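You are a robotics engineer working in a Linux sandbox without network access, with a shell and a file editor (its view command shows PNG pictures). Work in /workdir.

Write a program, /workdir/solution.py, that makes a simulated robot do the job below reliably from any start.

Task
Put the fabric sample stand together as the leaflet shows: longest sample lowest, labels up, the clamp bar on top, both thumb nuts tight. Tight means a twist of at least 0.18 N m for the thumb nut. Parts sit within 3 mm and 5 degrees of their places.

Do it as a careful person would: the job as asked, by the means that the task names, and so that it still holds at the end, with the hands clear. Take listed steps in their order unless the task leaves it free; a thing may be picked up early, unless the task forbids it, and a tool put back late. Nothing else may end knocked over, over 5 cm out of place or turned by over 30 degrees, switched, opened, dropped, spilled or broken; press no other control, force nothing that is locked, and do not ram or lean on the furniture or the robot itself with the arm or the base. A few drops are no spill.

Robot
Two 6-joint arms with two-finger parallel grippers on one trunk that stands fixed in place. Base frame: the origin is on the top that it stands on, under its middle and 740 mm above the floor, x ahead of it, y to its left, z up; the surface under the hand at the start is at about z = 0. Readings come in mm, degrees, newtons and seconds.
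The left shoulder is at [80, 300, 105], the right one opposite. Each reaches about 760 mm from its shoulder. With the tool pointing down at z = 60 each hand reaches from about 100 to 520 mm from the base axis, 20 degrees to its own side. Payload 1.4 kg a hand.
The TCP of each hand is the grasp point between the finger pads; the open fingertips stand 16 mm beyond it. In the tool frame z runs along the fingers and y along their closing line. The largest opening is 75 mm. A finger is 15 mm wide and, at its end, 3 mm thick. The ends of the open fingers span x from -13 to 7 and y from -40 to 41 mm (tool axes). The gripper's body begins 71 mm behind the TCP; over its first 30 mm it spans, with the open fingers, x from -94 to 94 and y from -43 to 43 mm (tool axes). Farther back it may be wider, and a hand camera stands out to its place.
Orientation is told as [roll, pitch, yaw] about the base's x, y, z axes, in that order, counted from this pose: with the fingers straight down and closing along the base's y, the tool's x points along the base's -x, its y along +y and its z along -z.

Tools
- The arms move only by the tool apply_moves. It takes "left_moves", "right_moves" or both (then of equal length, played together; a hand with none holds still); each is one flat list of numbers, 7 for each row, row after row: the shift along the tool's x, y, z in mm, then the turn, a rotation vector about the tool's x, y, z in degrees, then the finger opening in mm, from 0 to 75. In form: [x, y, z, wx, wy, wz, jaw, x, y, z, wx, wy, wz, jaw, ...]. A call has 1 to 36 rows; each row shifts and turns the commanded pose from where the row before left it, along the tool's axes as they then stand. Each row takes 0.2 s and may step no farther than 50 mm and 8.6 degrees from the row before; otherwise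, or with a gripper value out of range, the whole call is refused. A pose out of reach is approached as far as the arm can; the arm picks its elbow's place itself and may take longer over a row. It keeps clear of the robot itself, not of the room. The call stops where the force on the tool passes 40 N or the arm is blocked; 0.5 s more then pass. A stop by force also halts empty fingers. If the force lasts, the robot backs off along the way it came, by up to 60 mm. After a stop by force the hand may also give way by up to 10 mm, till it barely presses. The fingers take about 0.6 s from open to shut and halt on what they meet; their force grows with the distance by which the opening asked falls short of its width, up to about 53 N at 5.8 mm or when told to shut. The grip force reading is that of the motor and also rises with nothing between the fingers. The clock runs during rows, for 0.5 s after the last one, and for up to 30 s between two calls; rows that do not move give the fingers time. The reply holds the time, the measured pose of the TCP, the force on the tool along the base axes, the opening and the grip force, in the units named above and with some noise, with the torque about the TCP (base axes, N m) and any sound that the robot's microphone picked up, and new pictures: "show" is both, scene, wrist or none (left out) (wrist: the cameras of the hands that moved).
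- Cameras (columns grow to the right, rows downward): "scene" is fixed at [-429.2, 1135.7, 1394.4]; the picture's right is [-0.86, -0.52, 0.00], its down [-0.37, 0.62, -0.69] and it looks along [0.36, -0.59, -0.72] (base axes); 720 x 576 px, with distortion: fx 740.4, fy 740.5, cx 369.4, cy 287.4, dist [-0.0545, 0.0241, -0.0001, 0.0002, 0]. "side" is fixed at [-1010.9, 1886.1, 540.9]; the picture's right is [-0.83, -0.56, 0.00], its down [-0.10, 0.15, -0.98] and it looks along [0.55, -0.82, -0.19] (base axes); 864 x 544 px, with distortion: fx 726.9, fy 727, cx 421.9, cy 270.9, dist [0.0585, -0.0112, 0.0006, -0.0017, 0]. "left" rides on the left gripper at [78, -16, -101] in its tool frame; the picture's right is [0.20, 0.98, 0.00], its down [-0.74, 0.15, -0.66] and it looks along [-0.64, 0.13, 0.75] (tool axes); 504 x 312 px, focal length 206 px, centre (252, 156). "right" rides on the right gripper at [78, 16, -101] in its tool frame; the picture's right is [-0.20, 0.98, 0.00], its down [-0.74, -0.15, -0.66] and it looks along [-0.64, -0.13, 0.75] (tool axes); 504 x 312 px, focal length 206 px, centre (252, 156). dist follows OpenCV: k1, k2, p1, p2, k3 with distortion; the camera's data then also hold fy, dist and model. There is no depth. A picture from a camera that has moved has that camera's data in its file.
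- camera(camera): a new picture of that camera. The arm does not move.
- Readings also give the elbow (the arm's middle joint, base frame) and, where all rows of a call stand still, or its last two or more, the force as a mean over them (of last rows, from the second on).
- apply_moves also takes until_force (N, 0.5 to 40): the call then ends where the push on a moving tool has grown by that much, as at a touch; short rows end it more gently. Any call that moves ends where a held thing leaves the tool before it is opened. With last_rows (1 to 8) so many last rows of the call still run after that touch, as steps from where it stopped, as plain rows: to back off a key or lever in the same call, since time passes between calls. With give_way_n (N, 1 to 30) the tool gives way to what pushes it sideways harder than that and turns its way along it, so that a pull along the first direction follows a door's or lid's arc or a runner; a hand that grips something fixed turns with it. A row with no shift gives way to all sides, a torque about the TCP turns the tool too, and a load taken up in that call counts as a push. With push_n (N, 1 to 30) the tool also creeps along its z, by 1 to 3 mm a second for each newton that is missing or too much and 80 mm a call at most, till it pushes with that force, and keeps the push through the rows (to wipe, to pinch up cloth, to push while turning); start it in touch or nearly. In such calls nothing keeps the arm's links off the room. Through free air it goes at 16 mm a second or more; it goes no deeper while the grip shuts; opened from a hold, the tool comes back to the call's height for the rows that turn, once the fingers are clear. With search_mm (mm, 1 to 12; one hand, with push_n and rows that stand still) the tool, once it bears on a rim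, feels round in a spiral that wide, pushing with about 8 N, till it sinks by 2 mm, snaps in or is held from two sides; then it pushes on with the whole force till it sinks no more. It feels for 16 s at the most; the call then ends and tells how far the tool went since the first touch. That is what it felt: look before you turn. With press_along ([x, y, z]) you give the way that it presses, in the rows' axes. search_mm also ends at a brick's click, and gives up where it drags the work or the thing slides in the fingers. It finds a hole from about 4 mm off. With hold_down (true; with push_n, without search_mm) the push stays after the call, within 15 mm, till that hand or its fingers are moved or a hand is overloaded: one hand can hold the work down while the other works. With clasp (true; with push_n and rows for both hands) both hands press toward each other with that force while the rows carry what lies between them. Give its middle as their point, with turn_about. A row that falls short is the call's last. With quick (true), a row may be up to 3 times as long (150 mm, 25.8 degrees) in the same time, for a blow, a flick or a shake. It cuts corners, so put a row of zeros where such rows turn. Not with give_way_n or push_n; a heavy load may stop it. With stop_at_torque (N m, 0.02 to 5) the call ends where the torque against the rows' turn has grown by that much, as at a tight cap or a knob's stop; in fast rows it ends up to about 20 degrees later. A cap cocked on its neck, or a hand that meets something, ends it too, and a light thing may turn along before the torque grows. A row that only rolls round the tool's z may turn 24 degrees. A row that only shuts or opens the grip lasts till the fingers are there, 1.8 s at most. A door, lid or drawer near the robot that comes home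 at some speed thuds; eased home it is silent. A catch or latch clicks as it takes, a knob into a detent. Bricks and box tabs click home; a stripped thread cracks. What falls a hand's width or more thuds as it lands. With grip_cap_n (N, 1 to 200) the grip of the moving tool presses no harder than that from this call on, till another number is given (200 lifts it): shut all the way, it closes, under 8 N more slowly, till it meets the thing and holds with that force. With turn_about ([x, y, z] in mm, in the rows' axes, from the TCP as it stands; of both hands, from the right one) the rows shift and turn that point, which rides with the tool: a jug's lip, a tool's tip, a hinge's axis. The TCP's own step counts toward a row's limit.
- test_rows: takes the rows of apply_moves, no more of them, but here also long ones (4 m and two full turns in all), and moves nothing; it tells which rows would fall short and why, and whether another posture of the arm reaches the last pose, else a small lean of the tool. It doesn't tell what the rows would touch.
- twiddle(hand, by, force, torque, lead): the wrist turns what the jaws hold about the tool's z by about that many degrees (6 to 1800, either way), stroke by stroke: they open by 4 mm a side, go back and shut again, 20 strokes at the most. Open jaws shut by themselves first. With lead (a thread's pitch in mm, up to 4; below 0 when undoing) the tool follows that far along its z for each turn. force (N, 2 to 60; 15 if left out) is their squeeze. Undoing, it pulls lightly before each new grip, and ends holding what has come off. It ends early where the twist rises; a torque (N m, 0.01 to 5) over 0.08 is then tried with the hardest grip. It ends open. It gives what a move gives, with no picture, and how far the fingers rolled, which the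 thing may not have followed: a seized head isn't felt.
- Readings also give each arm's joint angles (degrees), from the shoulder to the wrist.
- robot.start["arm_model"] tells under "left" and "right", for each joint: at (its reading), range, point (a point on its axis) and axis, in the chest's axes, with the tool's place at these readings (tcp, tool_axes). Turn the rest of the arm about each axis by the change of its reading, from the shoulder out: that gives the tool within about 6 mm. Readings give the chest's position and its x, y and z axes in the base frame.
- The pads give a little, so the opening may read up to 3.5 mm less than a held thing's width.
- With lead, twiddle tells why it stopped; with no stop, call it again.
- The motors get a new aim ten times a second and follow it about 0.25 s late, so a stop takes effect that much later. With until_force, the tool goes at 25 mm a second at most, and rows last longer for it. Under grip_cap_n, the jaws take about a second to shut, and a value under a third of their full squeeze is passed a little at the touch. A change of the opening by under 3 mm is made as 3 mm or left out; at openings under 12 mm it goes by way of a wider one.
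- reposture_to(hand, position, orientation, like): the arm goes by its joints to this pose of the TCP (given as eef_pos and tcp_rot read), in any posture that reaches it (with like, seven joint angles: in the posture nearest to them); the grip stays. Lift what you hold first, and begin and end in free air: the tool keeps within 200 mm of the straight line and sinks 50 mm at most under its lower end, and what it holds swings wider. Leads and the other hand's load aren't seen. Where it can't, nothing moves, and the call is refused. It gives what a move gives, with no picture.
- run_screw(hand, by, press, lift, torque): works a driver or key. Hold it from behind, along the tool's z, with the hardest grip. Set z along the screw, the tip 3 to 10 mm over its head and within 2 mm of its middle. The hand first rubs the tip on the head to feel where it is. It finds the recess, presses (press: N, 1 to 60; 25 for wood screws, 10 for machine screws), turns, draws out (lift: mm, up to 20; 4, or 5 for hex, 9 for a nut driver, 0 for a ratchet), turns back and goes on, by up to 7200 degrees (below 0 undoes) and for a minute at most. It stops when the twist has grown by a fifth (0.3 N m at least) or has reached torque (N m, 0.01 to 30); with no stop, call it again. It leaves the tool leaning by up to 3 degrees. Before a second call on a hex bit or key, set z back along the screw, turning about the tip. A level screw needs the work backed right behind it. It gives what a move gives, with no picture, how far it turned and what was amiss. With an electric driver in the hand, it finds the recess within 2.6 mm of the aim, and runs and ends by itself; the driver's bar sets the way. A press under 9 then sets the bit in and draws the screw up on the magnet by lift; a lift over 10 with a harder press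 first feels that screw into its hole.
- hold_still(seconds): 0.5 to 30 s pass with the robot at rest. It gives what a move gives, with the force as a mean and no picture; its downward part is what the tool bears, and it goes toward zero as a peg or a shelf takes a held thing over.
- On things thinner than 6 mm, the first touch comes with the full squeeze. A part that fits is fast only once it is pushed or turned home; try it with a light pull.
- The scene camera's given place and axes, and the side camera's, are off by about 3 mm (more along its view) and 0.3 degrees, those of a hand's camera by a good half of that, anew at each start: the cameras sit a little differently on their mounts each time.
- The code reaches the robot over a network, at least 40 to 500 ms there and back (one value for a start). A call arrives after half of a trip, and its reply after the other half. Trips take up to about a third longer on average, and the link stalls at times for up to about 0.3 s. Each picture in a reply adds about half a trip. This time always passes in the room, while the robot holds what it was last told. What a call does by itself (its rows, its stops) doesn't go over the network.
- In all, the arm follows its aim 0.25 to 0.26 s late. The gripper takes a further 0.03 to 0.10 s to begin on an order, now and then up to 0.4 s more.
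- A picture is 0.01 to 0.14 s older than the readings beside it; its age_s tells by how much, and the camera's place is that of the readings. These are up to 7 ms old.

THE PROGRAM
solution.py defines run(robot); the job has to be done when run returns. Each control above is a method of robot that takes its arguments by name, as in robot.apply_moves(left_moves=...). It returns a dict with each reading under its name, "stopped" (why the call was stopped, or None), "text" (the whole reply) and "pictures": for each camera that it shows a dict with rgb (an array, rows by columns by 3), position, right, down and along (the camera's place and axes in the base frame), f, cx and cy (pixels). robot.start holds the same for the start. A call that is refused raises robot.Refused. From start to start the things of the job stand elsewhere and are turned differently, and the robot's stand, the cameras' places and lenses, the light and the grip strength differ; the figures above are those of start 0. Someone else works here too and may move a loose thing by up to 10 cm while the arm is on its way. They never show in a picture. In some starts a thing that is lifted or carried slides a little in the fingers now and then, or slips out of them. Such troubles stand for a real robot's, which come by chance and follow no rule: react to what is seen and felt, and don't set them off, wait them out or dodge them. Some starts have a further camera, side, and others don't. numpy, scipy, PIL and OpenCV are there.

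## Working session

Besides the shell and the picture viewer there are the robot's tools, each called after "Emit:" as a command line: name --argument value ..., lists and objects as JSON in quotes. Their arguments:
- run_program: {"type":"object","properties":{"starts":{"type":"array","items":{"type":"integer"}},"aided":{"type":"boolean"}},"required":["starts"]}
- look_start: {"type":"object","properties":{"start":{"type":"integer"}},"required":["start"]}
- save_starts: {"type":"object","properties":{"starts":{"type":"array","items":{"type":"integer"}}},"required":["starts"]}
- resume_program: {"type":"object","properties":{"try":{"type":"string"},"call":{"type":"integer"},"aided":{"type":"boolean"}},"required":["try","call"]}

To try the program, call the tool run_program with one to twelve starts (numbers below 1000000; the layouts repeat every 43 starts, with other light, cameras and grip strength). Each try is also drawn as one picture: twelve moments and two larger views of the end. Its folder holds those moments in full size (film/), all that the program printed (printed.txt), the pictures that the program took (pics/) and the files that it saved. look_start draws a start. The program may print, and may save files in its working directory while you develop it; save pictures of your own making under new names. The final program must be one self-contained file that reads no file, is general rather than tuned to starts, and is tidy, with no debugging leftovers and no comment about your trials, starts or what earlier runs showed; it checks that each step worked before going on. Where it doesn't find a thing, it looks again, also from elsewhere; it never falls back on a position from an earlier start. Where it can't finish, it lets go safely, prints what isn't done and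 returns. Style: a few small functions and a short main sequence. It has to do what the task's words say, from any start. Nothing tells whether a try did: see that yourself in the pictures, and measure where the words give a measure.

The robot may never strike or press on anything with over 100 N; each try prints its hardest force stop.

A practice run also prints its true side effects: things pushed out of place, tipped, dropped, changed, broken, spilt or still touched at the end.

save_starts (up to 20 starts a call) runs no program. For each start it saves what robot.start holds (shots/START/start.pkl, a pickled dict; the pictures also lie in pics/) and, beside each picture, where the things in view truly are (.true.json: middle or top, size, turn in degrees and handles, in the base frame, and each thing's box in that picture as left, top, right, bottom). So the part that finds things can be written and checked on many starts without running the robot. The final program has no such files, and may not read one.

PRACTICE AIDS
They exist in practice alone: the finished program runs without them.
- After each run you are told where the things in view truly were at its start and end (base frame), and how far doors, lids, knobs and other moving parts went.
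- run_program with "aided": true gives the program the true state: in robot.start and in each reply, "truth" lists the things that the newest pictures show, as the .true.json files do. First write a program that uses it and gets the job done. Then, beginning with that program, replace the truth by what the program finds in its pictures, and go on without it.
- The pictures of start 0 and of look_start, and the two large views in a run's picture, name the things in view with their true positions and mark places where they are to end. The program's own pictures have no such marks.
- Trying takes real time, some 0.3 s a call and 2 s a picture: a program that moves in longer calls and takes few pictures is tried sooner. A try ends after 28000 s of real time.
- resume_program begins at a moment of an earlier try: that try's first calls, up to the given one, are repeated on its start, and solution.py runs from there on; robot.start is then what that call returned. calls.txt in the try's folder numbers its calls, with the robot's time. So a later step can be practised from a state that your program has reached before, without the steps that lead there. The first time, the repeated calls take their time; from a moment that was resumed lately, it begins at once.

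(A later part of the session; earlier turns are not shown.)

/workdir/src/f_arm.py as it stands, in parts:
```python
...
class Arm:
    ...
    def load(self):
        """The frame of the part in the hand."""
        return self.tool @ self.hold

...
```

```bash
cd /workdir && cat src/c_view.py src/d_map.py
```

```text
# ---------------------------------------------------------------- pictures

GAMMA = 2.0
FINGER = np.array([[x, y, 18] for x in (8, -14) for y in (-1, 5)]
                  + [[x, y, -50] for x in (9, -32) for y in (-1, 28)]
                  + [[x, y, -72] for x in (9, -50) for y in (-1, 28)], float)
CROSS = np.array([[0, 0], [3, 0], [-3, 0], [0, 3], [0, -3]])
PALM = np.array(list(product((9, -94), (-46, 46), (-69, -100))), float)


def camera_frame(picture):
    left, _, right = np.linalg.svd(np.array([picture["right"], picture["down"], picture["along"]]).T)
    return pose(picture["position"], left @ right)


class View:
    """A picture with its camera and, for each pixel, the depth up to which nothing is known to cover it."""

    def __init__(self, name, picture):
        self.name, self.picture = name, picture
        self.camera = camera_frame(picture)
        self.image = cv2.GaussianBlur((picture["rgb"].astype(np.float32) / 255)**GAMMA, (0, 0), 0.7)
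        self.free = np.full(self.image.shape[:2], 1e4, np.float32)
        self.readings = self.slack = self.tool = self.by_errors = None

    def project(self, points):
        """Pixels and depths of points."""
        local = (points - self.camera[:3, 3]) @ self.camera[:3, :3]
        depth = local[..., 2]
        flat = local[..., :2] / np.maximum(depth, 1.0)[..., None]
        lens = self.picture
        if lens.get("dist") is not None:
            k1, k2, p1, p2, k3 = lens["dist"]
            square = np.minimum((flat**2).sum(-1, keepdims=True), 2.0)
            flat = flat * (1 + square * (k1 + square * (k2 + square * k3)) + 2 * (flat @ [[p2], [p1]])) + square * [p2, p1]
        return flat * [lens["f"], lens.get("fy") or lens["f"]] + [lens["cx"] - 0.5, lens["cy"] - 0.5], depth

    def cover(self, points):
        """Mask the hull of points."""
        pixels, depth = self.project(points)
        if (depth > 10).sum() > 2:
            hull = cv2.convexHull(np.int32(np.clip(pixels[depth > 10], -5000, 5000).round()))
            self.free = np.minimum(self.free, cv2.fillConvexPoly(self.free.copy(), hull, depth.min() - 5))

    def cover_balls(self, balls):
        for pixel, depth, radius in zip(*self.project(balls[:, :3]), balls[:, 3]):
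            if depth > radius + 20 and norm(pixel) < 5000:
                disc = np.int32(pixel).tolist(), int(self.picture["f"] * radius / depth)
                self.free = np.minimum(self.free, cv2.circle(self.free.copy(), *disc, depth - radius, -1))

    def sample(self, pixels, image=None):
        grid = np.clip(pixels, -1e4, 1e4).astype(np.float32).reshape(len(pixels), -1, 2)
        image, method = (self.image, cv2.INTER_LINEAR) if image is None else (image, cv2.INTER_NEAREST)
        values = cv2.remap(image, grid, None, method, borderMode=cv2.BORDER_CONSTANT)
        return values.reshape(pixels.shape[:-1] + image.shape[2:])

    def shows(self, points, blockers=()):
        """Which points are in the picture and hidden neither by the robot nor by blockers."""
        pixels, depth = self.project(points)
        free = cv2.erode(self.free, np.ones((5, 5)), borderValue=0)
        seen = (depth > 30) & (self.sample(pixels, free) > depth)
        for size, frame in blockers:
            seen &= ~crosses_box(self.camera[:3, 3], points, size, frame)
        return seen

    def pull(self, points, directions):
        """How the pixels of points move along image directions for each mm that the points move."""
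        local = (points - self.camera[:3, 3]) @ self.camera[:3, :3]
        depth = local[:, 2:]
        gradient = np.c_[directions, -(directions * local[:, :2]).sum(1, keepdims=True) / depth]
        return (gradient * self.picture["f"] / depth) @ self.camera[:3, :3].T


def crosses_box(eye, points, size, frame, margin=2.0):
    start, ends = apply(inv(frame), [eye])[0], apply(inv(frame), points)
    high = np.array([size[0] / 2, size[1] / 2, size[2]]) + margin
    low = np.array([-high[0], -high[1], 0])
    rays = ends - start + 1e-9
    first, second = (low - start) / rays, (high - start) / rays
    enter, leave = np.minimum(first, second).max(-1), np.maximum(first, second).min(-1)
    return (enter < leave) & (enter < 1) & (leave > 0)


def tint(light):
    """Brightness and two hues, scaled so that shade counts for little."""
    red, green, blue = np.moveaxis(light**(1 / GAMMA), -1, 0)
    grey = (red + green + blue) / 3 + 0.03
    return np.stack([np.log(grey) / 3, (red - green) / grey, (blue - green) / grey], -1)


def face_tint(view, part, frame, blockers):
    """The tint of the part's upper face, or None where too little of it is in view."""
    points = apply(frame, part.outline()[0] * 0.6 + UP * part.size[2])
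    points = points[view.shows(points, blockers)]
    return np.median(tint(view.sample(view.project(points)[0])), 0) if len(points) > 3 else None


def visible_edges(view, part, frame, blockers):
    """Points on the part's edges, their outward normals, and the sign of the step in brightness there."""
    points, normals = part.outline()
    points, normals = apply(frame, points), normals @ frame[:3, :3].T
    facing = ((view.camera[:3, 3] - points) * normals).sum(1) > 0
    top = points + frame[:3, 2] * part.size[2]
    shaded = facing & (part.kind != "nut") & (frame[2, 3] < 12)
    use_top = ~facing | (part.kind != "nut")
    use_bottom = facing if part.kind == "nut" else shaded & (part.kind != "foot")
    name_plate = (normals @ frame[:3, 0] < -0.5) & (part.kind == "foot")
    signs = np.r_[-1.0 * (shaded & ~name_plate)[use_top], shaded[use_bottom]]
    points, normals = np.r_[top[use_top], points[use_bottom]], np.r_[normals[use_top], normals[use_bottom]]
    seen = view.shows(points, blockers)
    return points[seen], normals[seen], signs[seen]


def match_edges(view, part, frame, blockers, radius):
    """Edge points, the image normals there, how far along them the picture has each edge (or nan), how clearly."""
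    points, outward, signs = visible_edges(view, part, frame, blockers)
    if len(points) == 0:
        return points, np.zeros((0, 2)), np.zeros(0), np.zeros(0)
    pixels, depth = view.project(points)
    along = view.project(points + np.cross(frame[:3, 2], outward))[0] - pixels
    along /= norm(along, axis=1, keepdims=True) + 1e-9
    across = along[:, ::-1] * [-1, 1]
    across *= np.sign(((view.project(points + outward)[0] - pixels) * across).sum(1))[:, None]
    steps = np.arange(-radius - 3, radius + 3.1, 0.5)
    spread = np.arange(-1, 2) * (0.5 if part.kind == "nut" else 1.5)
    grid = pixels[:, None, None] + steps[:, None, None] * across[:, None, None] + spread[:, None] * along[:, None, None]
    light, free = view.sample(grid).mean(2), view.sample(grid[:, :, 1], view.free) > depth[:, None]
    inner, outer, steps = light[:, :-8], light[:, 8:], steps[4:-4]
    slope = (light[:, 5:-3] - light[:, 3:-5]) * 255 / GAMMA
    strength = np.where(signs[:, None] == 0, norm(slope, axis=2), signs[:, None] * slope.sum(2) / np.sqrt(3))
    gain = ((inner + outer).mean(2) / 2 + 0.003)**(1 / GAMMA - 1) * free[:, 3:-5] * free[:, 5:-3]
    contrast = np.maximum(strength * gain, 0)
    appeal = contrast / (contrast + 12) * np.exp(-0.5 * (steps / radius)**2)
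    face = face_tint(view, part, frame, blockers)
    if face is not None:
        scale = [0, 0.5, 0.5] if part.kind == "nut" else 1
        inside, outside = (norm((tint(side) - face) * scale, axis=2) for side in (inner, outer))
        appeal /= 1 + np.where(signs[:, None] > 0, 0, inside / (0.06 + 0.25 * outside))**2
    appeal[:, 1:-1] *= (strength[:, 1:-1] >= strength[:, :-2]) & (strength[:, 1:-1] >= strength[:, 2:])
    each, peak = np.arange(len(points)), 1 + np.argmax(appeal[:, 1:-1], 1)
    before, best, after = (strength[each, peak + k] for k in (-1, 0, 1))
    offset = steps[peak] + 0.25 * (before - after) / np.minimum(before - 2 * best + after, -1e-6)
    clear = appeal[each, peak]
    return points, across, np.where(clear > 0.1, offset, np.nan), clear / 0.7


def match_holes(view, part, frame, blockers, radius=3.0):
    """For each hole in view: its middle and where the picture has a ring of edges, in the plane of the part's face."""
    steps = np.arange(-14, 14.1, 0.5)
    flat = np.stack(np.meshgrid(steps, steps, [0]), -1)[:, :, 0]
    rim, found = norm(flat, axis=-1), []
    ring = (np.exp(2j * np.radians(heading(flat)) - ((rim - 5) / 3)**4))[12:-12, 12:-12]
    for hole in part.open_holes:
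        points = apply(frame, hole + flat)
        if not view.shows(points[rim < 9], blockers).all():
            continue
        down, right = np.gradient(cv2.GaussianBlur(view.sample(view.project(points)[0])**(1 / GAMMA), (0, 0), 1), axis=(0, 1))
        size = norm(right + 1j * down, axis=-1)
        edges = ((right + 1j * down)**2).sum(-1) / (size**2 + (0.003 + 0.8 * np.percentile(size[rim < 9], 90))**2)
        score = (cv2.filter2D(edges.real, -1, ring.real) + cv2.filter2D(edges.imag, -1, ring.imag)) * (rim < 7)
        weight = np.maximum(score - 0.8 * score.max(), 0)
        middle = (flat * weight[..., None]).sum((0, 1)) / (weight.sum() + 1e-9)
        if norm(middle) < radius and score.max() > 0.095 * abs(ring).sum():
            found.append(apply(frame, [hole, hole + middle]))
    return found


def measure(view, part, frame, blockers, radius, holes=True):
    """Misfits in pixels between the picture and the part at frame, with the points and their pull."""
    matches = match_edges(view, part, frame, blockers, radius)
    points, across, misfit, weight = (column[~np.isnan(matches[2])] for column in matches)
    for expected, found in match_holes(view, part, frame, blockers, 6.0) if holes else ():
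        points, across = np.r_[points, [expected] * 2], np.r_[across, np.eye(2)]
        misfit = np.r_[misfit, view.project(found)[0] - view.project(expected)[0]]
        weight = np.r_[weight, 15.0, 15.0]
    weight = weight / (1 + (misfit / max(0.5, radius / 3))**2)
    return points, view.pull(points, across), misfit, weight


def twist_rows(points, pull, origin):
    """How misfits answer to a twist of the points about origin."""
    return np.c_[pull, np.radians(np.cross(points - origin, pull))]


def support(view, part, frame, blockers):
    """How many edge points of the part should be seen, and which share of them the picture confirms."""
    found = np.abs(match_edges(view, part, frame, blockers, 3)[2]) < 1.3
    count = (found | (visible_edges(view, part, frame, blockers)[2] >= 0)).sum()
    return count, found.sum() / max(count, 1)


def agreement(view, part, frames, blockers):
    """For each frame: how many of the part's ends, holes and label the view bears out, less twice those it denies."""
    face, end = face_tint(view, part, frames[len(frames) // 2], blockers), part.size[0] / 2
    if face is None or part.kind == "nut":
        return np.zeros(len(frames))
    marks = [[[(side * (end + 8), y), (side * (end - 5), y)] for y in (14, 19)] for side in (-1, 1)]
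    marks += [[[(x, 0), (x + step, 0)] for step in (-12, 12)] for x in part.open_holes[:, 0]]
    marks += [[[(LABEL_FROM_END - end, y), (20 - end, y)] for y in (-12, 2)]] * (part.kind == "sample")
    spots = np.array([[*(mark + CROSS), beside] for mark, beside in np.reshape(marks, (-1, 2, 2))])
    points = apply(frames, np.insert(spots.reshape(-1, 2), 2, part.size[2], axis=1))
    tints = tint(view.sample(view.project(points)[0])).reshape(len(frames), len(spots), -1, 3)
    own, off_face = tint(np.array(part.colour)**GAMMA), (tints[:, :, -1] - face) * [0.6, 1, 1]
    contrast, first_hole, label = tints - tints[:, :, -1:], 4, 4 + 2 * len(part.open_holes)
    ray = view.camera[:3, 3] - frames[len(frames) // 2, :3, 3]
    blur = 1 + 0.04 * norm(ray)**3 / (view.picture["f"]**2 * abs(ray[2]) + 1)
    contrast = np.c_[norm(contrast[:, :first_hole, 0], axis=-1) / (0.025 + 0.1 * norm(own)),
                     -contrast[:, first_hole:label, :, 0].min(2) * blur / 0.06, contrast[:, label:, :, 0].max(2) / 0.03]
    stands_out = 1 - 1 / (1 + contrast**3)
    on_face = 1 / (1 + (norm(off_face, axis=-1) / (norm(off_face + own * [0.6, 1, 1], axis=-1) + 1e-6))**4)
    votes = (2 * np.minimum(stands_out, on_face) - 1) * view.shows(points, blockers).reshape(tints.shape[:3]).all(2)
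    votes[:, label:] = np.maximum(votes[:, label:], -0.3 if part.faint else -1)
    return np.minimum(votes, 2 * votes).sum(1) / 2


def shown(view, part, frame, blockers):
    """Whether the view bears out the part at frame."""
    return support(view, part, frame, blockers)[1] > 0.5 and agreement(view, part, frame[None], blockers)[0] > -0.7
# ---------------------------------------------------------------- the map

JOINT_ERROR = np.array([0.6, 0.7, 1.0, 2.5, 2.0, 3.0])
JOINT_DRIFT = np.array([0.08, 0.08, 0.12, 0.12, 0.12, 0.12])
BACKLASH = np.array([0.135, 0.04, 0.02, 0.03, 0.12, 0.13])
STAND_ERROR = np.array([3.0, 3.0, 4.0, 0.4, 0.7, 0.2])
BACKLASH_ERROR = np.array([0.05, 0.02, 0.02, 0.03, 0.06, 0.06])
MOUNT_ERROR = np.array([2.0, 2.0, 2.0, 0.3, 0.3, 0.3])
SCENE_ERROR = np.array([4.0, 4.0, 4.0, 0.3, 0.3, 0.3])
SCALE_ERROR = np.full(6, 0.6)
REST_JOINTS = np.array([0.0, 25.0, 73.5, 81.5, 0.0, 0.0])
GRIP_ERROR = np.array([1.3, 0.8, 1.0, 0.7, 0.7, 1.5])
SLIP_ERROR = np.array([4.0, 0.5, 2.0, 1.0, 4.0, 1.0])
FIND_ERROR = np.array([8.0, 8.0, 12.0, 3.0, 3.0, 4.0])


class World:
    """A Kalman filter over the places of the parts and the errors of arms and cameras."""

    def __init__(self, start):
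        self.parts = kit()
        self.foot = self.parts[0]
        self.mounts = {side: inv(read_pose(start, side)) @ camera_frame(start["pictures"][side]) for side in BASES}
        self.postures = {side: inverse(side, read_pose(start, side)) for side in BASES}
        self.last_joints, self.parked = dict(self.postures), dict.fromkeys(BASES, FOLDED)
        self.bench = self.leaflet = None
        arm_error = np.r_[JOINT_ERROR, JOINT_DRIFT, SCALE_ERROR, BACKLASH_ERROR, STAND_ERROR, MOUNT_ERROR]
        spreads = [arm_error, arm_error, SCENE_ERROR] + [np.ones(3)] * len(self.parts)
        ends = np.cumsum([len(spread) for spread in spreads])
        slots = [slice(end - len(spread), end) for end, spread in zip(ends, spreads)]
        self.slots = dict(zip(("left", "right", "scene"), slots))
        for part, slot in zip(self.parts, slots[3:]):
            part.slot = slot
        self.state, self.covariance = np.zeros(ends[-1]), np.diag(np.concatenate(spreads)**2)

    def frame(self, part):
        frame = planar(*self.state[part.slot], part.base)
        return self.frame(self.foot) @ frame if part.where == "stand" else frame

    def place(self, part, frame, where="table", spread=15.0):
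        """Forget what was known of the part's place and start afresh from frame."""
        if where == "stand":
            frame = inv(self.frame(self.foot)) @ frame
        self.state[part.slot] = *frame[:2, 3], heading(frame[:3, 0])
        self.covariance[part.slot], self.covariance[:, part.slot] = 0, 0
        self.covariance[part.slot, part.slot] = np.diag([spread, spread, min(spread / 2, 10)])**2
        part.where, part.base = where, 0.0 if where == "table" else frame[2, 3]

    def on(self, *places):
        return [part for part in self.parts if part.where in places]

    @property
    def top(self):
        """The uppermost flat part of the stand."""
        return [self.foot, *(part for part in self.on("stand") if part.kind != "nut")][-1]

    def blockers(self, but):
        """The sizes and frames of the things that may hide this part."""
        return [(part.size, self.frame(part)) for part in self.on("table", "stand")
                if part is not but and (but.where != "stand" or part.base > but.base)]

    def joint_error(self, side, readings, slack, errors=None):
        """How far the links stand from their motors; slack runs from -1 to 1 through the gears' play."""
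        offset, drift, scale, backlash = (self.state[self.slots[side]] if errors is None else errors)[:24].reshape(4, 6)
        return offset + drift + scale * (readings - REST_JOINTS) / 100 - (BACKLASH + backlash) * slack

    def stand(self, side, errors=None):
        """The shift and tilt of an arm's base; the readings are zeroed so that they hold at rest."""
        errors, base = self.state[self.slots[side]] if errors is None else errors, pose((*BASES[side], 0))
        read, true = forward(side, [REST_JOINTS, REST_JOINTS + errors[:6]])[:, :3, 3]
        return pose(read - true) @ nudged(base, errors[24:30]) @ inv(base)

    def camera(self, view, errors):
        if view.name not in BASES:
            return nudged(camera_frame(view.picture), errors)
        joints = view.readings + self.joint_error(view.name, view.readings, view.slack, errors)
        tool = self.stand(view.name, errors) @ forward(view.name, joints)
        return tool @ nudged(self.mounts[view.name], errors[30:])

    def aim_view(self, view):
        errors = self.state[self.slots[view.name]]
        view.camera = self.camera(view, errors)
        if view.name in BASES:
            view.tool = view.camera @ inv(nudged(self.mounts[view.name], errors[30:]))

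    def age(self, side, joints):
        """Let the part of an arm's error that hangs on its posture fade with the way it has gone."""
        keep = np.exp(-0.05 - norm(joints - self.last_joints[side]) / 60)
        drift = np.arange(6, 12) + self.slots[side].start
        self.state[drift] *= keep
        self.covariance[drift] *= keep
        self.covariance[:, drift] *= keep
        self.covariance[drift, drift] += (1 - keep**2) * JOINT_DRIFT**2
        self.last_joints[side] = joints

    def rows(self, view, part, points, pull):
        """How the pixels of these points of the part answer to the state."""
        rows = np.zeros((len(points), len(self.state)))
        rows[:, self.slots[view.name]] = -twist_rows(points, pull, view.camera[:3, 3]) @ view.by_errors
        rows[:, part.slot] = twist_rows(points, pull, self.frame(part)[:3, 3])[:, [0, 1, 5]]
        if part.where == "stand":
            foot = self.frame(self.foot)
            rows[:, part.slot] = rows[:, part.slot] @ foot[:3, :3]
            rows[:, self.foot.slot] = twist_rows(points, pull, foot[:3, 3])[:, [0, 1, 5]]
        return rows

    def spot_rows(self, view, part, spots):
        """How the pixels of these spots, given in the part's frame, answer to the state."""
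        points = apply(self.frame(part), spots).repeat(2, axis=0)
        return self.rows(view, part, points, view.pull(points, np.tile(np.eye(2), (len(spots), 1))))

    def doubt(self, view, part):
        """By how many pixels the part may stand off its expected place in the view."""
        rows = self.spot_rows(view, part, spots_in_view(view, part, self.frame(part)))
        return np.sqrt((rows @ self.covariance * rows).sum() / 4)

    def sight(self, view, part, frame):
        """Take in that the part shows at frame; if the map can't explain that, the part has been moved."""
        spots = spots_in_view(view, part, frame)
        for _ in range(3):
            rows = self.spot_rows(view, part, spots)
            misfit = (view.project(apply(frame, spots))[0] - view.project(apply(self.frame(part), spots))[0]).ravel()
            weights = inv(rows @ self.covariance @ rows.T + 3.0**2 * np.eye(8))
            if part.where == "table" and misfit @ weights @ misfit < 25:
                gain = self.covariance @ rows.T @ weights
                self.state += gain @ misfit
                self.covariance -= gain @ rows @ self.covariance
                break
            self.place(part, frame, spread=60.0)
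        self.aim_view(view)

    def absorb(self, view, parts):
        """Fit the state to the edges of these parts in the view."""
        prior, information = self.state.copy(), inv(self.covariance)
        widest = 2.5 * max(self.doubt(view, part) for part in parts)
        for radius in [wide for wide in (16, 12, 8) if wide < widest] + [6, 4, 3, 2, 2]:
            total, push = information.copy(), information @ (prior - self.state)
            for part in parts:
                points, pull, misfit, weight = measure(view, part, self.frame(part), self.blockers(part), radius)
                rows = self.rows(view, part, points, pull)
                far = np.maximum(1.0, norm(points - view.camera[:3, 3], axis=1) / 280)
                weighted = rows.T * weight / (max(1.0, radius / 2) * far)**2
                total, push = total + weighted @ rows, push + weighted @ misfit
            self.state += np.linalg.solve(total, push)
            self.aim_view(view)
        self.covariance = inv(total)

    def confirm(self, view, parts):
        """Fit the state to those of the parts that the view shows where the map has them, and return these."""
        while parts:
            before = self.state.copy(), self.covariance.copy()
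            self.absorb(view, parts)
            kept = [part for part in parts if shown(view, part, self.frame(part), self.blockers(part))]
            if kept == parts:
                break
            self.state, self.covariance = before
            self.aim_view(view)
            parts = kept
        return parts

    def in_view(self, view):
        """The parts on the table and on top of the stack that should show well, the best marked first."""
        parts = self.on("table") + [self.top] * (self.foot.where == "table")
        ranges = {part: norm(self.frame(part)[:3, 3] - view.camera[:3, 3]) for part in parts}
        near = [part for part in ranges if view.name == "scene" or ranges[part] < 520]
        return [part for part in sorted(near, key=lambda part: (part.kind != "sample", ranges[part]))
                if len(visible_edges(view, part, self.frame(part), self.blockers(part))[0]) > 12]

    def view(self, name, picture, opening=0.0, slack=0.0):
        """The picture with the best known place of its camera and with the gripper masked."""
        view = View(name, picture)
        if name in BASES:
            view.readings, view.slack = inverse(name, view.camera @ inv(self.mounts[name])), slack
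            view.camera = self.mounts[name]
            finger = FINGER + [0, opening / 2, 0]
            for hull in (finger, finger * [1, -1, 1], PALM):
                view.cover(hull)
            self.age(name, view.readings)
        view.by_errors = sensitivity(lambda errors: self.camera(view, errors), self.state[self.slots[name]])
        self.aim_view(view)
        return view


def spots_in_view(view, part, frame):
    """Four spots around the part's face, in its frame, spread over as much of it as the picture holds."""
    rim = part.outline()[0] + UP * part.size[2]
    seen = view.shows(apply(frame, rim))
    rim = rim[seen] if seen.sum() > 3 else rim
    return rim[(np.arange(1, 8, 2) * len(rim)) // 8]


def fit_frame(view, part, frame, pivot, spread, radii, blockers=(), holes=True):
    """The part's frame that suits its edges and holes in the view; spread tells how far off it may be about pivot."""
    axes, origin, moved = np.kron(np.eye(2), pivot[:3, :3]), pivot[:3, 3], np.zeros(6)
    information = axes @ np.diag(spread**-2.0) @ axes.T
    for radius in radii:
        points, pull, misfit, weight = measure(view, part, frame, blockers, radius, holes)
        rows = twist_rows(points, pull, origin)
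        weighted = rows.T * weight / max(1.0, radius / 2)**2
        change = np.linalg.solve(information + weighted @ rows, weighted @ misfit - information @ moved)
        frame, moved = nudged(pose(origin), change) @ pose(-origin) @ frame, moved + change
    return frame
```

```bash
cd /workdir && cat x/dev.py t/ed.py t/s.sh t/path.py t/pl.py t/sv.py build.py; ls runs | tail -14; ls t
```

```text
# development hooks: logging around the skills
import sys;sys.path.insert(0,'/workdir')
import lib,pickle,time,traceback
from devlog import Logged
np.set_printoptions(precision=1,suppress=True,linewidth=200)
R=None;T0=time.time();JOB=[]
def true_of(part):
    for e in R.log[::-1][:3]:
        if 'truth' in e['reply']:
            return [(t['centre'],t['yaw'],t['tilt']) for t in e['reply']['truth'] if t['size'][1]==part.size[0] or part.kind=='nut' and 'nut' in t['name']]
    return ''
def hook(name,after=None,before=None,owner=None):
    f=getattr(owner,name) if owner else globals()[name]
    def g(*a,**k):
        if before: before(*a,**k)
        r=f(*a,**k)
        if after: after(r,*a,**k)
        return r
    setattr(owner,name,g) if owner else globals().__setitem__(name,g)
def xyz(F): return np.r_[F[:3,3],heading(F[:3,0])]
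LAST={}
def seen(r,w,v):
    it=[(p,w.frame(p)) for p in w.on('table','stand')]+([LAST.pop('held')] if 'held' in LAST else [])
    cv2.imwrite(f'd{R.n:04d}.jpg',lib.draw(v,it,1 if v.name=='scene' else 2,True)[...,::-1])
    t=twist_between(LAST['cam'],v.camera)
    R.say('  obs',v.name,f'dcam {norm(t[:3]):.1f} {norm(t[3:]):.1f}',' '.join(p.name[:4]+('' if p in r else '?') for p in w.parts if p in r or p in w.in_view(v)),'| lost',' '.join(p.name[:4] for p in w.on('lost')))
hook('observe',seen,lambda w,v:(LAST.update(cam=v.camera),lib.dump_view(w,v,f'o{R.n:04d}.pkl')))
_fit=fit_frame
def fit_frame(*a,**k):
    LAST['fit']=r=_fit(*a,**k);return r
def held(r,v,p,h,sp):
    F=LAST['fit'];LAST['held']=(p,F)
    R.say('  held' if r is not None else '  HELD-BAD','d',(np.kron(np.eye(2),fingertips(v.tool)[:3,:3].T)@twist_between(h,F)),np.round(support(v,p,F,[]),2),'holes',len(match_holes(v,p,F,[])),'tip',apply(inv(F)@v.tool,[[0,0,16]])[0],'load',xyz(F),true_of(p))
    if r is None: cv2.imwrite(f'd{R.n:04d}.jpg',lib.draw(v,[LAST.pop('held')],2,True)[...,::-1])
hook('held_frame',held,lambda v,p,h,sp:lib.dump_view(JOB[0].world,v,f'h{R.n:04d}.pkl',part=JOB[0].world.parts.index(p),expected=h))
hook('place',None,lambda w,p,F,where='table',spread=15.:spread==60 and p.where!='lost' and R.say('  REPLACE',p.name,twist_between(w.frame(p),F)[[0,1,5]]),owner=World)
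hook('plan_for',lambda r,w,p:R.say(f'PLAN t={time.time()-T0:.0f}',p.name,xyz(w.frame(p)),r and (r.action,r.side,round(float(r.cost),1),xyz(r.grasp@inv(TIP)),round(np.degrees(np.arccos(-r.grasp[2,2]))),xyz(r.target))))
hook('tap',lambda r,a,top,aim:R.say('  tap',np.array(aim),r,'hov z',round(LAST['hz'],1),'rot',twist_between(top,a.load)[3:],'F',a.sensed('ft_force')))
hook('thread',lambda r,a,top,*k:R.say(' threaded',a.side,a.part.name,r if r is None else (r-top)[:3,3],'q',a.joints,'load',xyz(a.load),true_of(a.part)))
hook('approach',lambda r,a,p,g:R.say(' over',twist_between(r,a.tool),xyz(a.world.frame(p)),true_of(p)))
hook('grip',lambda r,a,j,**k:j or R.say('  grip',a.sensed('width'),a.sensed('finger_force'),'tip',apply(a.tool,[[0,0,16]])[0],'F',a.sensed('ft_force'),'M',a.sensed('moment')),lambda a,j,**k:j and R.say('  open M',a.sensed('moment'),a.sensed('ft_force'),a.sensed('width')),owner=Arm)
hook('let_go',None,lambda a,F,*k:R.say(' let go',xyz(a.load),xyz(F),true_of(a.part)))
hook('find_leaflet',lambda r,w,v:R.say('LEAFLET',r is not None and xyz(r),'foot',xyz(w.bench)))
hook('dip',None,lambda a,d:LAST.update(hz=d-11),owner=Arm)
hook('__init__',lambda r,j,rb:JOB.append(j),owner=Job)
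LIMIT=2700
def keep(j,*a):
    if time.time()-T0>LIMIT or R.troubles>14: raise RuntimeError('dev limit')
    w=j.world;pickle.dump(dict(n=R.n,world={k:v for k,v in vars(w).items() if k not in('parts','foot')},parts=[vars(p) for p in w.parts],arm=j.arm and j.arm.side,
      arms={s:{**{k:v for k,v in vars(a).items() if k not in('robot','world','part','reply')},'part':a.part and w.parts.index(a.part)} for s,a in j.arms.items()}),open(f'ck{R.n:04d}.pkl','wb'))
hook('attempt',None,keep,owner=Job)
_init=Trouble.__init__
def _t(s,*a): _init(s,*a);R.troubles+=1;R.say('TROUBLE',*a)
Trouble.__init__=_t
def restore(j,f):
    d=pickle.load(open(f,'rb'));w=j.world;vars(w).update(d['world'])
    for p,v in zip(w.parts,d['parts']): vars(p).update({k:x for k,x in v.items() if k not in('size','colour')})
    for s,v in d['arms'].items(): vars(j.arms[s]).update(v);j.arms[s].part=v['part'] and w.parts[v['part']]
    j.arm=d['arm'] and j.arms[d['arm']];R.n=d['n']
main=run
def run(robot):
    global R
    R=Logged(robot);R.troubles=0
    try: main(R)
    except Exception: R.say(traceback.format_exc());print(traceback.format_exc()[-600:])
    finally:
        R.say(f'END t={time.time()-T0:.0f} clock',R.log[-1]['reply'].get('clock'),[(s,JOB[0].world.state[JOB[0].world.slots[s]][:6]) for s in BASES]);R.dump()
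def sub(f,a,b):
    f=name(f);s=open(f).read();assert s.count(a)==1,(f,a,s.count(a));open(f,'w').write(s.replace(a,b))
def between(f,a,b,new):
    f=name(f);s=open(f).read();i=s.index(a);j=s.index(b,i) if b else len(s);open(f,'w').write(s[:i]+new+s[j:])
def name(f):
    import glob
    return f if '/' in f else glob.glob(f'/workdir/src/{f}_*.py')[0]
#!/bin/bash
# s.sh RUN_startS from to [width]
awk -v a=$2 -v b=$3 '{n=substr($1,2,length($1)-2)+0} n>=a&&n<=b' /workdir/runs/$1/dbg.txt | grep -v "open M" | sed 's/  */ /g; s/\[ /[/g; s/\. / /g' | cut -c1-${4:-170}
import sys;sys.path.insert(0,'/workdir')
from lib import *
# path.py RUN_startS call [every]: commanded poses of a call
np.set_printoptions(precision=0)
L=pickle.load(open(f'runs/{sys.argv[1]}/log.pkl','rb'));n=int(sys.argv[2]);ev=int(sys.argv[3]) if sys.argv[3:] else 1
e=[e for e in L if e.get('n')==n][0];side='left' if 'left_moves' in e['kw'] else 'right'
T=read_pose([x for x in L if x.get('n',0)<n and side+'_eef_pos' in x['reply']][-1]['reply'],side)
for i,r in enumerate(np.reshape(e['kw'][side+'_moves'],(-1,7))):
    T=T@pose(r[:3],rot(r[3:6]))
    if i%ev==0: print(i+1,T[:3,3],inverse(side,T),r[6])
T=read_pose(e['reply'],side);print('end',T[:3,3],inverse(side,T),e['reply'][side+'_ft_force'],e['reply'][side+'_width']);print(' '.join(l for l in e['reply']['text'].split('\n') if not l.startswith(('left_','right_','chest','clock')))[:400])
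import sys;sys.path.insert(0,'/workdir')
from lib import *
for s in map(int,sys.argv[1:]) if sys.argv[1:] else range(43):
    w=true_world(s);out=[];t0=time.time()
    for p in w.parts[1:]:
        o=''
        for k in range(4):
            pl=plan_for(w,p)
            if pl is None: o+='NONE'+str(np.int32(w.state[p.slot]).tolist());break
            o+=f'{pl.side[0]}{pl.cost:.1f}'+dict(mount='',lay='>',drag='~')[pl.action]
            if pl.action=='mount': break
            w.place(p,pl.target)
        w.place(p,w.frame(w.foot)@seats(w,p)[0],'stand');out.append(p.name[:2]+':'+o)
    print(s,int(w.state[w.foot.slot][1]),' '.join(out),round(time.time()-t0),flush=True)
import sys;sys.path.insert(0,'/workdir')
from lib import *
# whole survey replay: map against truth after each picture
def err(w,tw):
    o=[]
    for p,q in zip(w.parts,tw.parts):
        if p.where=='lost': o.append('  -  ');continue
        T=[tw.frame(q)] if p.kind!='nut' else [tw.frame(n) for n in tw.parts[-2:]]
        F=w.frame(p);e=min((twist_between(G,F) for G in T),key=lambda e:norm(e[:2]))
        a=abs(wrap(heading(F[:3,0])-heading(T[0][:3,0])));a=0 if p.kind=='nut' else min(a,180-a) if p.kind=='bar' else a
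        o.append(f'{norm(e[:2]):3.0f}'+('F' if a>90 else '!' if a>4 else ' ')+('*' if p in ok else ' '))
    return ''.join(o)
if __name__=='__main__':
  for d in SURVEYS[int(sys.argv[1])::2]:
    w,tw=world_for(d,False);print(d[-8:])
    for i,(n,pic,op,sl) in enumerate(replay(d,w)):
        t=time.time();v=w.view(n,pic,op,sl);ok=observe(w,v)
        if w.bench is None and w.foot.where=='table': w.bench=w.frame(w.foot);w.leaflet=tw.leaflet
        if i in(1,6,9): print(f' {i:2d} {n:5s}',err(w,tw))
import sys,glob
# build.py [extra files...]: joins src/[a-z]_*.py (+ extras) into solution.py
fs=sorted(glob.glob('/workdir/src/[a-y]_*.py'))+sys.argv[1:]
txt='\n\n'.join(open(f).read().rstrip('\n')+'\n' for f in fs)
open('/workdir/solution.py','w').write(txt)
029_start255
030_start216
031_start259
031_start262
031_start264
031_start270
031_start272
031_start276
031_start284
031_start286
031_start292
031_start295
031_start296
031_start298
ag.py
ba.py
ba2.py
base.py
base2.py
base3.py
base4.py
body.py
c.py
cam.py
cam2.py
cam3.py
cam4.py
col.py
creep.py
crop.py
d5.py
d6.py
det.py
det2.py
det3.py
det4.py
ed.py
ekf.py
err.pkl
err.py
err2.py
fd.py
fr.py
fr2.py
fs.py
fs2.py
h.py
hb.py
hh.py
hold.py
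hold2.py
hole.py
hole2.py
hole3.py
lf.py
lf2.py
lostfoot.py
low.py
mont.py
moved.py
n37.py
n37b.py
nut.py
path.py
pl.py
plan.py
pole.py
q.py
q1.py
q2.py
r264.py
rect.py
rect2.py
s.sh
safe.py
stat.py
stiff.py
sv.py
sv2.py
sv3.py
taps.py
top.py
topag.py
```

```bash
cd /workdir && export OMP_NUM_THREADS=1 OPENBLAS_NUM_THREADS=1; cat lib.py | head -80; for r in 259 295; do echo == $r; grep -n "TROUBLE\|PLAN" runs/031_start$r/dbg.txt | sed 's/  */ /g' | cut -c1-170 | tail -22; done
```

```text
import glob,pickle,json,os,time
for _f in sorted(glob.glob('/workdir/src/[a-y]_*.py')): exec(compile(open(_f).read(),_f,'exec'))
np.set_printoptions(precision=2,suppress=True,linewidth=170)
def truth(s):
    T={}
    for f in sorted(glob.glob(f'/workdir/shots/{s%43}/pics/*.true.json')):
        for th in json.load(open(f))['things']: T[(th['name'],tuple(th['centre']))]=th
    return list(T.values())
def true_frames(world,things):
    out={};nuts=[p for p in world.parts if p.kind=='nut']
    for t in things:
        if t['name']=='thumb nut': p=nuts.pop(0)
        elif t['name'] in('fabric sample','clamp bar','sample stand foot'): p=[p for p in world.parts if p.size[0]==t['size'][1]][0]
        else: continue
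        out[p]=planar(*t['centre'][:2],t['yaw']+90)
    return out
def draw(view,items,k=2,mask=False):
    im=cv2.resize(view.picture['rgb'],None,fx=k,fy=k,interpolation=cv2.INTER_CUBIC)
    if mask:
        cs,_=cv2.findContours(cv2.resize(np.uint8(view.free>9e3),None,fx=k,fy=k),cv2.RETR_LIST,cv2.CHAIN_APPROX_NONE);cv2.drawContours(im,cs,-1,(255,0,255))
    for p,F in items:
        P=p.outline()[0]+[0,0,p.size[2]]
        if p.kind=='foot': P=np.r_[P,POSTS]
        elif p.kind!='nut': P=np.r_[P,p.holes]
        else: P=np.r_[P,p.outline()[0]]
        uv,z=view.project(apply(F,P))
        for u in uv[z>20]:
            if abs(u).max()<3000: cv2.circle(im,tuple(np.int32((u*k+(k-1)/2)*16)),int(14),(0,255,0),-1,cv2.LINE_AA,4)
    return im
def sheet(ims,cols,name='/workdir/v/m.png'):
    H=max(i.shape[0] for i in ims);W=max(i.shape[1] for i in ims)
    ims=[cv2.copyMakeBorder(i,0,H-i.shape[0],0,W-i.shape[1],0) for i in ims]
    while len(ims)%cols: ims.append(ims[0]*0)
    cv2.imwrite(name,np.vstack([np.hstack(ims[i:i+cols]) for i in range(0,len(ims),cols)])[...,::-1])
def true_world(s):
    w=World(pickle.load(open(f'/workdir/shots/{s}/start.pkl','rb')));T=truth(s)
    for p,F in true_frames(w,T).items(): w.place(p,F,spread=1.0)
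    l=[t for t in T if 'leaflet' in t['name']]
    w.leaflet=planar(*l[0]['centre'][:2],l[0]['yaw']+90)@pose((-93,0,0)) if l else planar(664,-192,-3)@pose((-93,0,0))
    w.bench=w.frame(w.foot);w.parked={s:parking(w,s) for s in BASES}
    return w
SURVEYS=sorted(glob.glob('/workdir/runs/024_start*'))
def replay(d,w=None):
    """yields (world, name, picture, opening, slack) for each picture of a logged run, keeping world.postures"""
    L=pickle.load(open(d+'/log.pkl','rb'))
    width={s:75. for s in BASES}
    for e in L:
        r=e['reply']
        for s in BASES:
            if s+'_eef_pos' in r: w.postures[s]=inverse(s,read_pose(r,s));width[s]=r[s+'_width']
        if e['name']=='start': yield 'scene',r['pictures']['scene'],0,0
        if e['name']=='camera':
            n=e['kw']['camera'];yield n,r['pictures'][n],width.get(n,0),e.get('slack',0)
def world_for(d,true=True):
    s=int(d.split('start')[-1]);w=World(pickle.load(open(d+'/log.pkl','rb'))[0]['reply']);tw=true_world(s%43)
    if true:
        for p,q in zip(w.parts,tw.parts): w.place(p,tw.frame(q),spread=1.0)
        w.bench,w.leaflet=tw.bench,tw.leaflet
    return w,tw
def dump_world(w): return dict(world={k:v for k,v in vars(w).items() if k not in('parts','foot')},parts=[dict(vars(p)) for p in w.parts])
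def load_world(d):
    w=World(pickle.load(open('/workdir/shots/0/start.pkl','rb')));vars(w).update(d['world'])
    for p,v in zip(w.parts,d['parts']): vars(p).update({k:x for k,x in v.items() if k not in('size','colour')})
    return w
def dump_view(w,v,f,**extra):
    pic={**v.picture,'rgb':cv2.imencode('.png',v.picture['rgb'])[1]}
    pickle.dump(dict(dump_world(w),view={**{k:x for k,x in vars(v).items() if k not in('image','picture','free')},'picture':pic,'free':cv2.imencode('.png',np.uint16(np.clip(v.free,0,1e4)))[1]},extra=extra),open(f,'wb'))
def load_view(f):
    d=pickle.load(open(f,'rb'));w=load_world(d);x=d['view'];x['picture']['rgb']=cv2.imdecode(x['picture']['rgb'],-1);x['free']=cv2.imdecode(x['free'],-1);x['free']=np.float32(x['free'])*(1e4 if x['free'].dtype==np.uint8 else 1)
    v=View(x['name'],x['picture']);vars(v).update(x);return w,v,d['extra']
== 259
84:[172] PLAN t=530 red sample [427.4 213.6 0. 9.8] ('mount', 'left', 0.8, array([ -6.5, 0. , 0. , 180. ]), 24, array([39. , 0. , 51.8, 0. ]))
96:[193] PLAN t=578 beige sample [ 151.2 -410.4 0. -73.5] ('lay', 'right', 3.0, array([ 12.1, 0. , 0. , 180. ]), 16, array([ 340., -375., 0., 0.]))
105:[210] PLAN t=613 beige sample [ 339. -376.1 0. 0.8] ('mount', 'right', 0.3, array([ 0., 0., 0., 180.]), 20, array([49.5, 0. , 59.8, 0. ]))
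117:[237] PLAN t=677 grey sample [ 506.5 -434.7 0. 158.6] ('lay', 'right', 3.4, array([12.5, 0. , 0. , -0. ]), 8, array([ 140., -50., 0., -100.]))
126:[252] PLAN t=706 grey sample [ 140.2 -51.9 0. -100.3] ('mount', 'left', 0.9, array([-12.5, 0. , 0. , 180. ]), 28, array([60. , 0. , 67.8, 0. ]))
155:[312] PLAN t=815 clamp bar [ 273.2 -179.3 0. 15.5] ('mount', 'right', 0.7, array([-13., 0., 0., 180.]), 20, array([71. , 0. , 75.8, 0. ]))
168:[339] PLAN t=863 first thumb nut [500.1 55.6 0. -0.1] ('mount', 'left', 0.7, array([ 1.2, -1.2, 0. , 135. ]), 33, array([100. , 0. , 91.5, 0. ]))
231:[539] PLAN t=1616 second thumb nut [ 99.6 183.4 0. -0.1] ('mount', 'right', 1.6, array([ -0.6, 1. , 0. , -60. ]), 24, array([ 42. , 0. , 91.5, -75. ]))
236:[547] TROUBLE the right arm was stopped
237:[549] PLAN t=1630 second thumb nut [ 99.3 183. 0. -0. ] ('mount', 'right', 3.5, array([ -0.6, 1. , 0. , -60. ]), 24, array([ 42. , 0. , 91.5, -75. ]))
242:[555] TROUBLE the right arm was stopped
243:[557] PLAN t=1639 second thumb nut [ 99.1 182.9 0. -0. ] ('mount', 'right', 4.9, array([ -0.9, 1.6, 0. , -60. ]), 38, array([ 42. , 0. , 91.5, -75. ]))
251:[567] TROUBLE the right arm was stopped
254:[569] TROUBLE the right arm was stopped
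257:[571] TROUBLE the right arm was stopped
260:[573] TROUBLE the right arm was stopped
261:[573] TROUBLE the right arm can't get free
262:[573] TROUBLE the right arm has no free way
265:[575] TROUBLE the right arm was stopped
268:[577] TROUBLE the right arm was stopped
271:[579] TROUBLE the right arm was stopped
272:[579] TROUBLE the right arm can't get free
== 295
9:[16] PLAN t=148 navy sample [ 401.8 -201.8 0. -2. ] ('mount', 'right', 0.9, array([ 25.1, 0. , 0. , 180. ]), 24, array([-3. , 0. , 19.8, 0. ]))
22:[40] PLAN t=216 teal sample [378.9 137.4 0. -6.4] ('mount', 'left', 0.5, array([ 18.1, 0. , 0. , 180. ]), 20, array([ 7.5, 0. , 27.8, 0. ]))
34:[63] PLAN t=280 green sample [ 531.6 399.3 0. -173.5] ('lay', 'left', 3.3, array([ 6.1, 0. , 0. , -0. ]), 15, array([140., 25., 0., 100.]))
43:[78] PLAN t=325 green sample [141.2 24.5 0. 100.2] ('mount', 'right', 0.7, array([ 6.1, 0. , 0. , 180. ]), 24, array([18. , 0. , 35.8, 0. ]))
56:[100] PLAN t=388 yellow sample [ 451.3 -109.7 0. -2.4] ('mount', 'right', 0.6, array([ 6.3, 0. , 0. , 180. ]), 24, array([28.5, 0. , 43.8, 0. ]))
68:[122] PLAN t=431 red sample [427.4 233. 0. 11.1] ('mount', 'left', 0.3, array([ -6.5, 0. , 0. , 180. ]), 20, array([39. , 0. , 51.8, 0. ]))
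82:[153] PLAN t=499 beige sample [ 532.5 -357.1 0. -165.8] ('lay', 'right', 2.9, array([ 0., 0., 0., -0.]), 15, array([ 140., -25., 0., -100.]))
91:[170] PLAN t=537 beige sample [ 139.1 -25.5 0. -100.3] ('mount', 'left', 0.4, array([-12.1, 0. , 0. , 180. ]), 20, array([49.5, 0. , 59.8, 0. ]))
101:[201] TROUBLE the beige sample sticks on the posts
106:[209] PLAN t=636 beige sample [417.2 125.9 0. 0.2] ('mount', 'left', 0.4, array([-12.1, 0. , 0. , 180. ]), 20, array([49.5, 0. , 59.8, 0. ]))
118:[234] PLAN t=683 grey sample [ 256.1 -341.8 0. 60.7] ('mount', 'right', 1.2, array([-25., 0., 0., 180.]), 24, array([60. , 0. , 67.8, 0. ]))
135:[264] PLAN t=738 clamp bar [ 193.3 -199.3 0. -43.8] ('mount', 'left', 0.6, array([-13., 0., 0., 180.]), 24, array([71. , 0. , 75.8, 0. ]))
148:[292] PLAN t=797 first thumb nut [125.5 241.5 0. -0.2] ('drag', 'right', 12.5, array([ -0. , -0. , 16.6, 173.3]), 25, array([159.5, 95.4, 0. , -0.2]))
154:[301] TROUBLE the right arm was stopped
158:[304] TROUBLE the right arm was stopped
161:[306] TROUBLE the right arm was stopped
164:[308] TROUBLE the right arm was stopped
165:[308] TROUBLE the right arm can't get free
```

```bash
cd /workdir && export OMP_NUM_THREADS=1 OPENBLAS_NUM_THREADS=1; python3 - <<'E'
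import pickle,glob,re,collections
c=collections.Counter()
for f in sorted(glob.glob('runs/031_*/log.pkl')):
    L=pickle.load(open(f,'rb'))
    for e in L:
        t=e['reply'].get('text','') if isinstance(e.get('reply'),dict) else ''
        s=' '.join(l for l in t.split('\n') if not l.startswith(('left_','right_','chest','clock')))
        if 'reach' in s or e['reply'].get('stopped'):
            print(f[9:17],e.get('n'),s[:330])
E
```

```text
start259 546 right hand out of reach, approached as far as the arm can: row 1 (row 1: the arm would meet the robot's body; short by 10.0 mm and 1.0 degrees) right joints allow a turn about the tool's z of: [0.0, -20.0]
start259 547 right hand out of reach, approached as far as the arm can: row 1 (row 1: the arm would meet the robot's body; short by 20.0 mm and 1.0 degrees) right joints allow a turn about the tool's z of: [0.0, -20.0]
start259 554 right hand out of reach, approached as far as the arm can: row 1 (row 1: the arm would meet the robot's body; short by 10.0 mm and 2.0 degrees) right joints allow a turn about the tool's z of: [0.0, -10.0]
start259 555 right hand out of reach, approached as far as the arm can: row 1 (row 1: the arm would meet the robot's body; short by 17.0 mm and 1.0 degrees) right joints allow a turn about the tool's z of: [0.0, -10.0]
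start259 566 right hand out of reach, approached as far as the arm can: row 2 (row 2: the arm would meet the robot's body; short by 6.0 mm and 0.0 degrees) right joints allow a turn about the tool's z of: [0.0, 0.0]
start259 567 right hand out of reach, approached as far as the arm can: row 1 (row 1: the arm would meet the robot's body; short by 13.0 mm and 0.0 degrees) right joints allow a turn about the tool's z of: [0.0, 0.0]
start259 568 right hand out of reach, approached as far as the arm can: row 1 (row 1: the arm would meet the robot's body; short by 14.0 mm and 1.0 degrees) right joints allow a turn about the tool's z of: [0.0, 0.0]
start259 569 right hand out of reach, approached as far as the arm can: row 1 (row 1: the arm would meet the robot's body; short by 14.0 mm and 0.0 degrees) right joints allow a turn about the tool's z of: [0.0, 0.0]
start259 570 right hand out of reach, approached as far as the arm can: row 1 (row 1: the arm would meet the robot's body; short by 4.0 mm and 0.0 degrees) right joints allow a turn about the tool's z of: [0.0, 0.0]
start259 571 right hand out of reach, approached as far as the arm can: row 1 (row 1: the arm would meet the robot's body; short by 14.0 mm and 0.0 degrees) right joints allow a turn about the tool's z of: [0.0, 0.0]
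start259 572 right hand out of reach, approached as far as the arm can: row 1 (row 1: the arm would meet the robot's body; short by 13.0 mm and 1.0 degrees) right joints allow a turn about the tool's z of: [0.0, 0.0]
start259 573 right hand out of reach, approached as far as the arm can: row 1 (row 1: the arm would meet the robot's body; short by 14.0 mm and 0.0 degrees) right joints allow a turn about the tool's z of: [0.0, 0.0]
start259 574 right hand out of reach, approached as far as the arm can: row 1 (row 1: the arm would meet the robot's body; short by 13.0 mm and 1.0 degrees) right joints allow a turn about the tool's z of: [0.0, 0.0]
start259 575 right hand out of reach, approached as far as the arm can: row 1 (row 1: the arm would meet the robot's body; short by 14.0 mm and 0.0 degrees) right joints allow a turn about the tool's z of: [0.0, 0.0]
start259 576 right hand out of reach, approached as far as the arm can: row 1 (row 1: the arm would meet the robot's body; short by 14.0 mm and 1.0 degrees) right joints allow a turn about the tool's z of: [0.0, 0.0]
start259 577 right hand out of reach, approached as far as the arm can: row 1 (row 1: the arm would meet the robot's body; short by 14.0 mm and 0.0 degrees) right joints allow a turn about the tool's z of: [0.0, 0.0]
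start259 578 right hand out of reach, approached as far as the arm can: row 1 (row 1: the arm would meet the robot's body; short by 14.0 mm and 1.0 degrees) right joints allow a turn about the tool's z of: [0.0, 0.0]
start259 579 right hand out of reach, approached as far as the arm can: row 1 (row 1: the arm would meet the robot's body; short by 13.0 mm and 0.0 degrees) right joints allow a turn about the tool's z of: [0.0, 0.0]
start262 212 right joints allow a turn about the tool's z of: [150.0, -100.0] stopped in row 8 (right hand): the held thing left the tool; the commanded pose is now the measured one
start270 145 right joints allow a turn about the tool's z of: [60.0, 0.0] stops so far: 1, the hardest at 40 N stopped in row 7 (right hand): the force on the tool passed its limit at 40 N (the readings are from after the stop); the commanded pose is now the measured one
start276 99 right hand out of reach, approached as far as the arm can: row 1 (row 1: the arm would meet the other arm; short by 7.0 mm and 0.0 degrees) right joints allow a turn about the tool's z of: [120.0, 0.0]
start276 100 right hand out of reach, approached as far as the arm can: row 1 (row 1: the arm would meet the other arm; short by 24.0 mm and 2.0 degrees) right joints allow a turn about the tool's z of: [120.0, 0.0]
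start284 137 right joints allow a turn about the tool's z of: [150.0, -90.0] stopped in row 4 (right hand): the held thing left the tool; the commanded pose is now the measured one
start295 300 right hand out of reach, approached as far as the arm can: row 1 (row 1: the arm would meet the robot's body; short by 4.0 mm and 0.0 degrees) right joints allow a turn about the tool's z of: [0.0, -20.0]
start295 301 right hand out of reach, approached as far as the arm can: row 1 (row 1: the arm would meet the robot's body; short by 4.0 mm and 0.0 degrees) right joints allow a turn about the tool's z of: [0.0, -20.0]
start295 303 right hand out of reach, approached as far as the arm can: row 1 (row 1: the arm would meet the robot's body; short by 8.0 mm and 1.0 degrees) right joints allow a turn about the tool's z of: [0.0, -30.0]
start295 304 right hand out of reach, approached as far as the arm can: row 1 (row 1: the arm would meet the robot's body; short by 12.0 mm and 0.0 degrees) right joints allow a turn about the tool's z of: [0.0, -30.0]
start295 305 right hand out of reach, approached as far as the arm can: row 1 (row 1: the arm would meet the robot's body; short by 12.0 mm and 1.0 degrees) right joints allow a turn about the tool's z of: [0.0, -30.0]
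start295 306 right hand out of reach, approached as far as the arm can: row 1 (row 1: the arm would meet the robot's body; short by 13.0 mm and 0.0 degrees) right joints allow a turn about the tool's z of: [0.0, -30.0]
start295 307 right hand out of reach, approached as far as the arm can: row 1 (row 1: the arm would meet the robot's body; short by 12.0 mm and 1.0 degrees) right joints allow a turn about the tool's z of: [0.0, -30.0]
start295 308 right hand out of reach, approached as far as the arm can: row 1 (row 1: the arm would meet the robot's body; short by 13.0 mm and 0.0 degrees) right joints allow a turn about the tool's z of: [0.0, -30.0]
start296 131 left joints allow a turn about the tool's z of: [170.0, -80.0] stopped in row 4 (left hand): the held thing left the tool; the commanded pose is now the measured one
start296 271 right joints allow a turn about the tool's z of: [90.0, -150.0] stopped in row 4 (right hand): the held thing left the tool; the commanded pose is now the measured one
start296 313 right joints allow a turn about the tool's z of: [0.0, 0.0] stops so far: 1, the hardest at 40 N stopped in row 1 (right hand): the force on the tool passed its limit at 40 N (the readings are from after the stop); the commanded pose is now the measured one
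start298 106 right hand out of reach, approached as far as the arm can: row 5 (row 5: the arm would meet the robot's body; short by 5.0 mm and 0.0 degrees) right joints allow a turn about the tool's z of: [110.0, -90.0]
start298 107 right hand out of reach, approached as far as the arm can: row 1 (row 1: the arm would meet the robot's body; short by 20.0 mm and 2.0 degrees) right joints allow a turn about the tool's z of: [110.0, -90.0]
```

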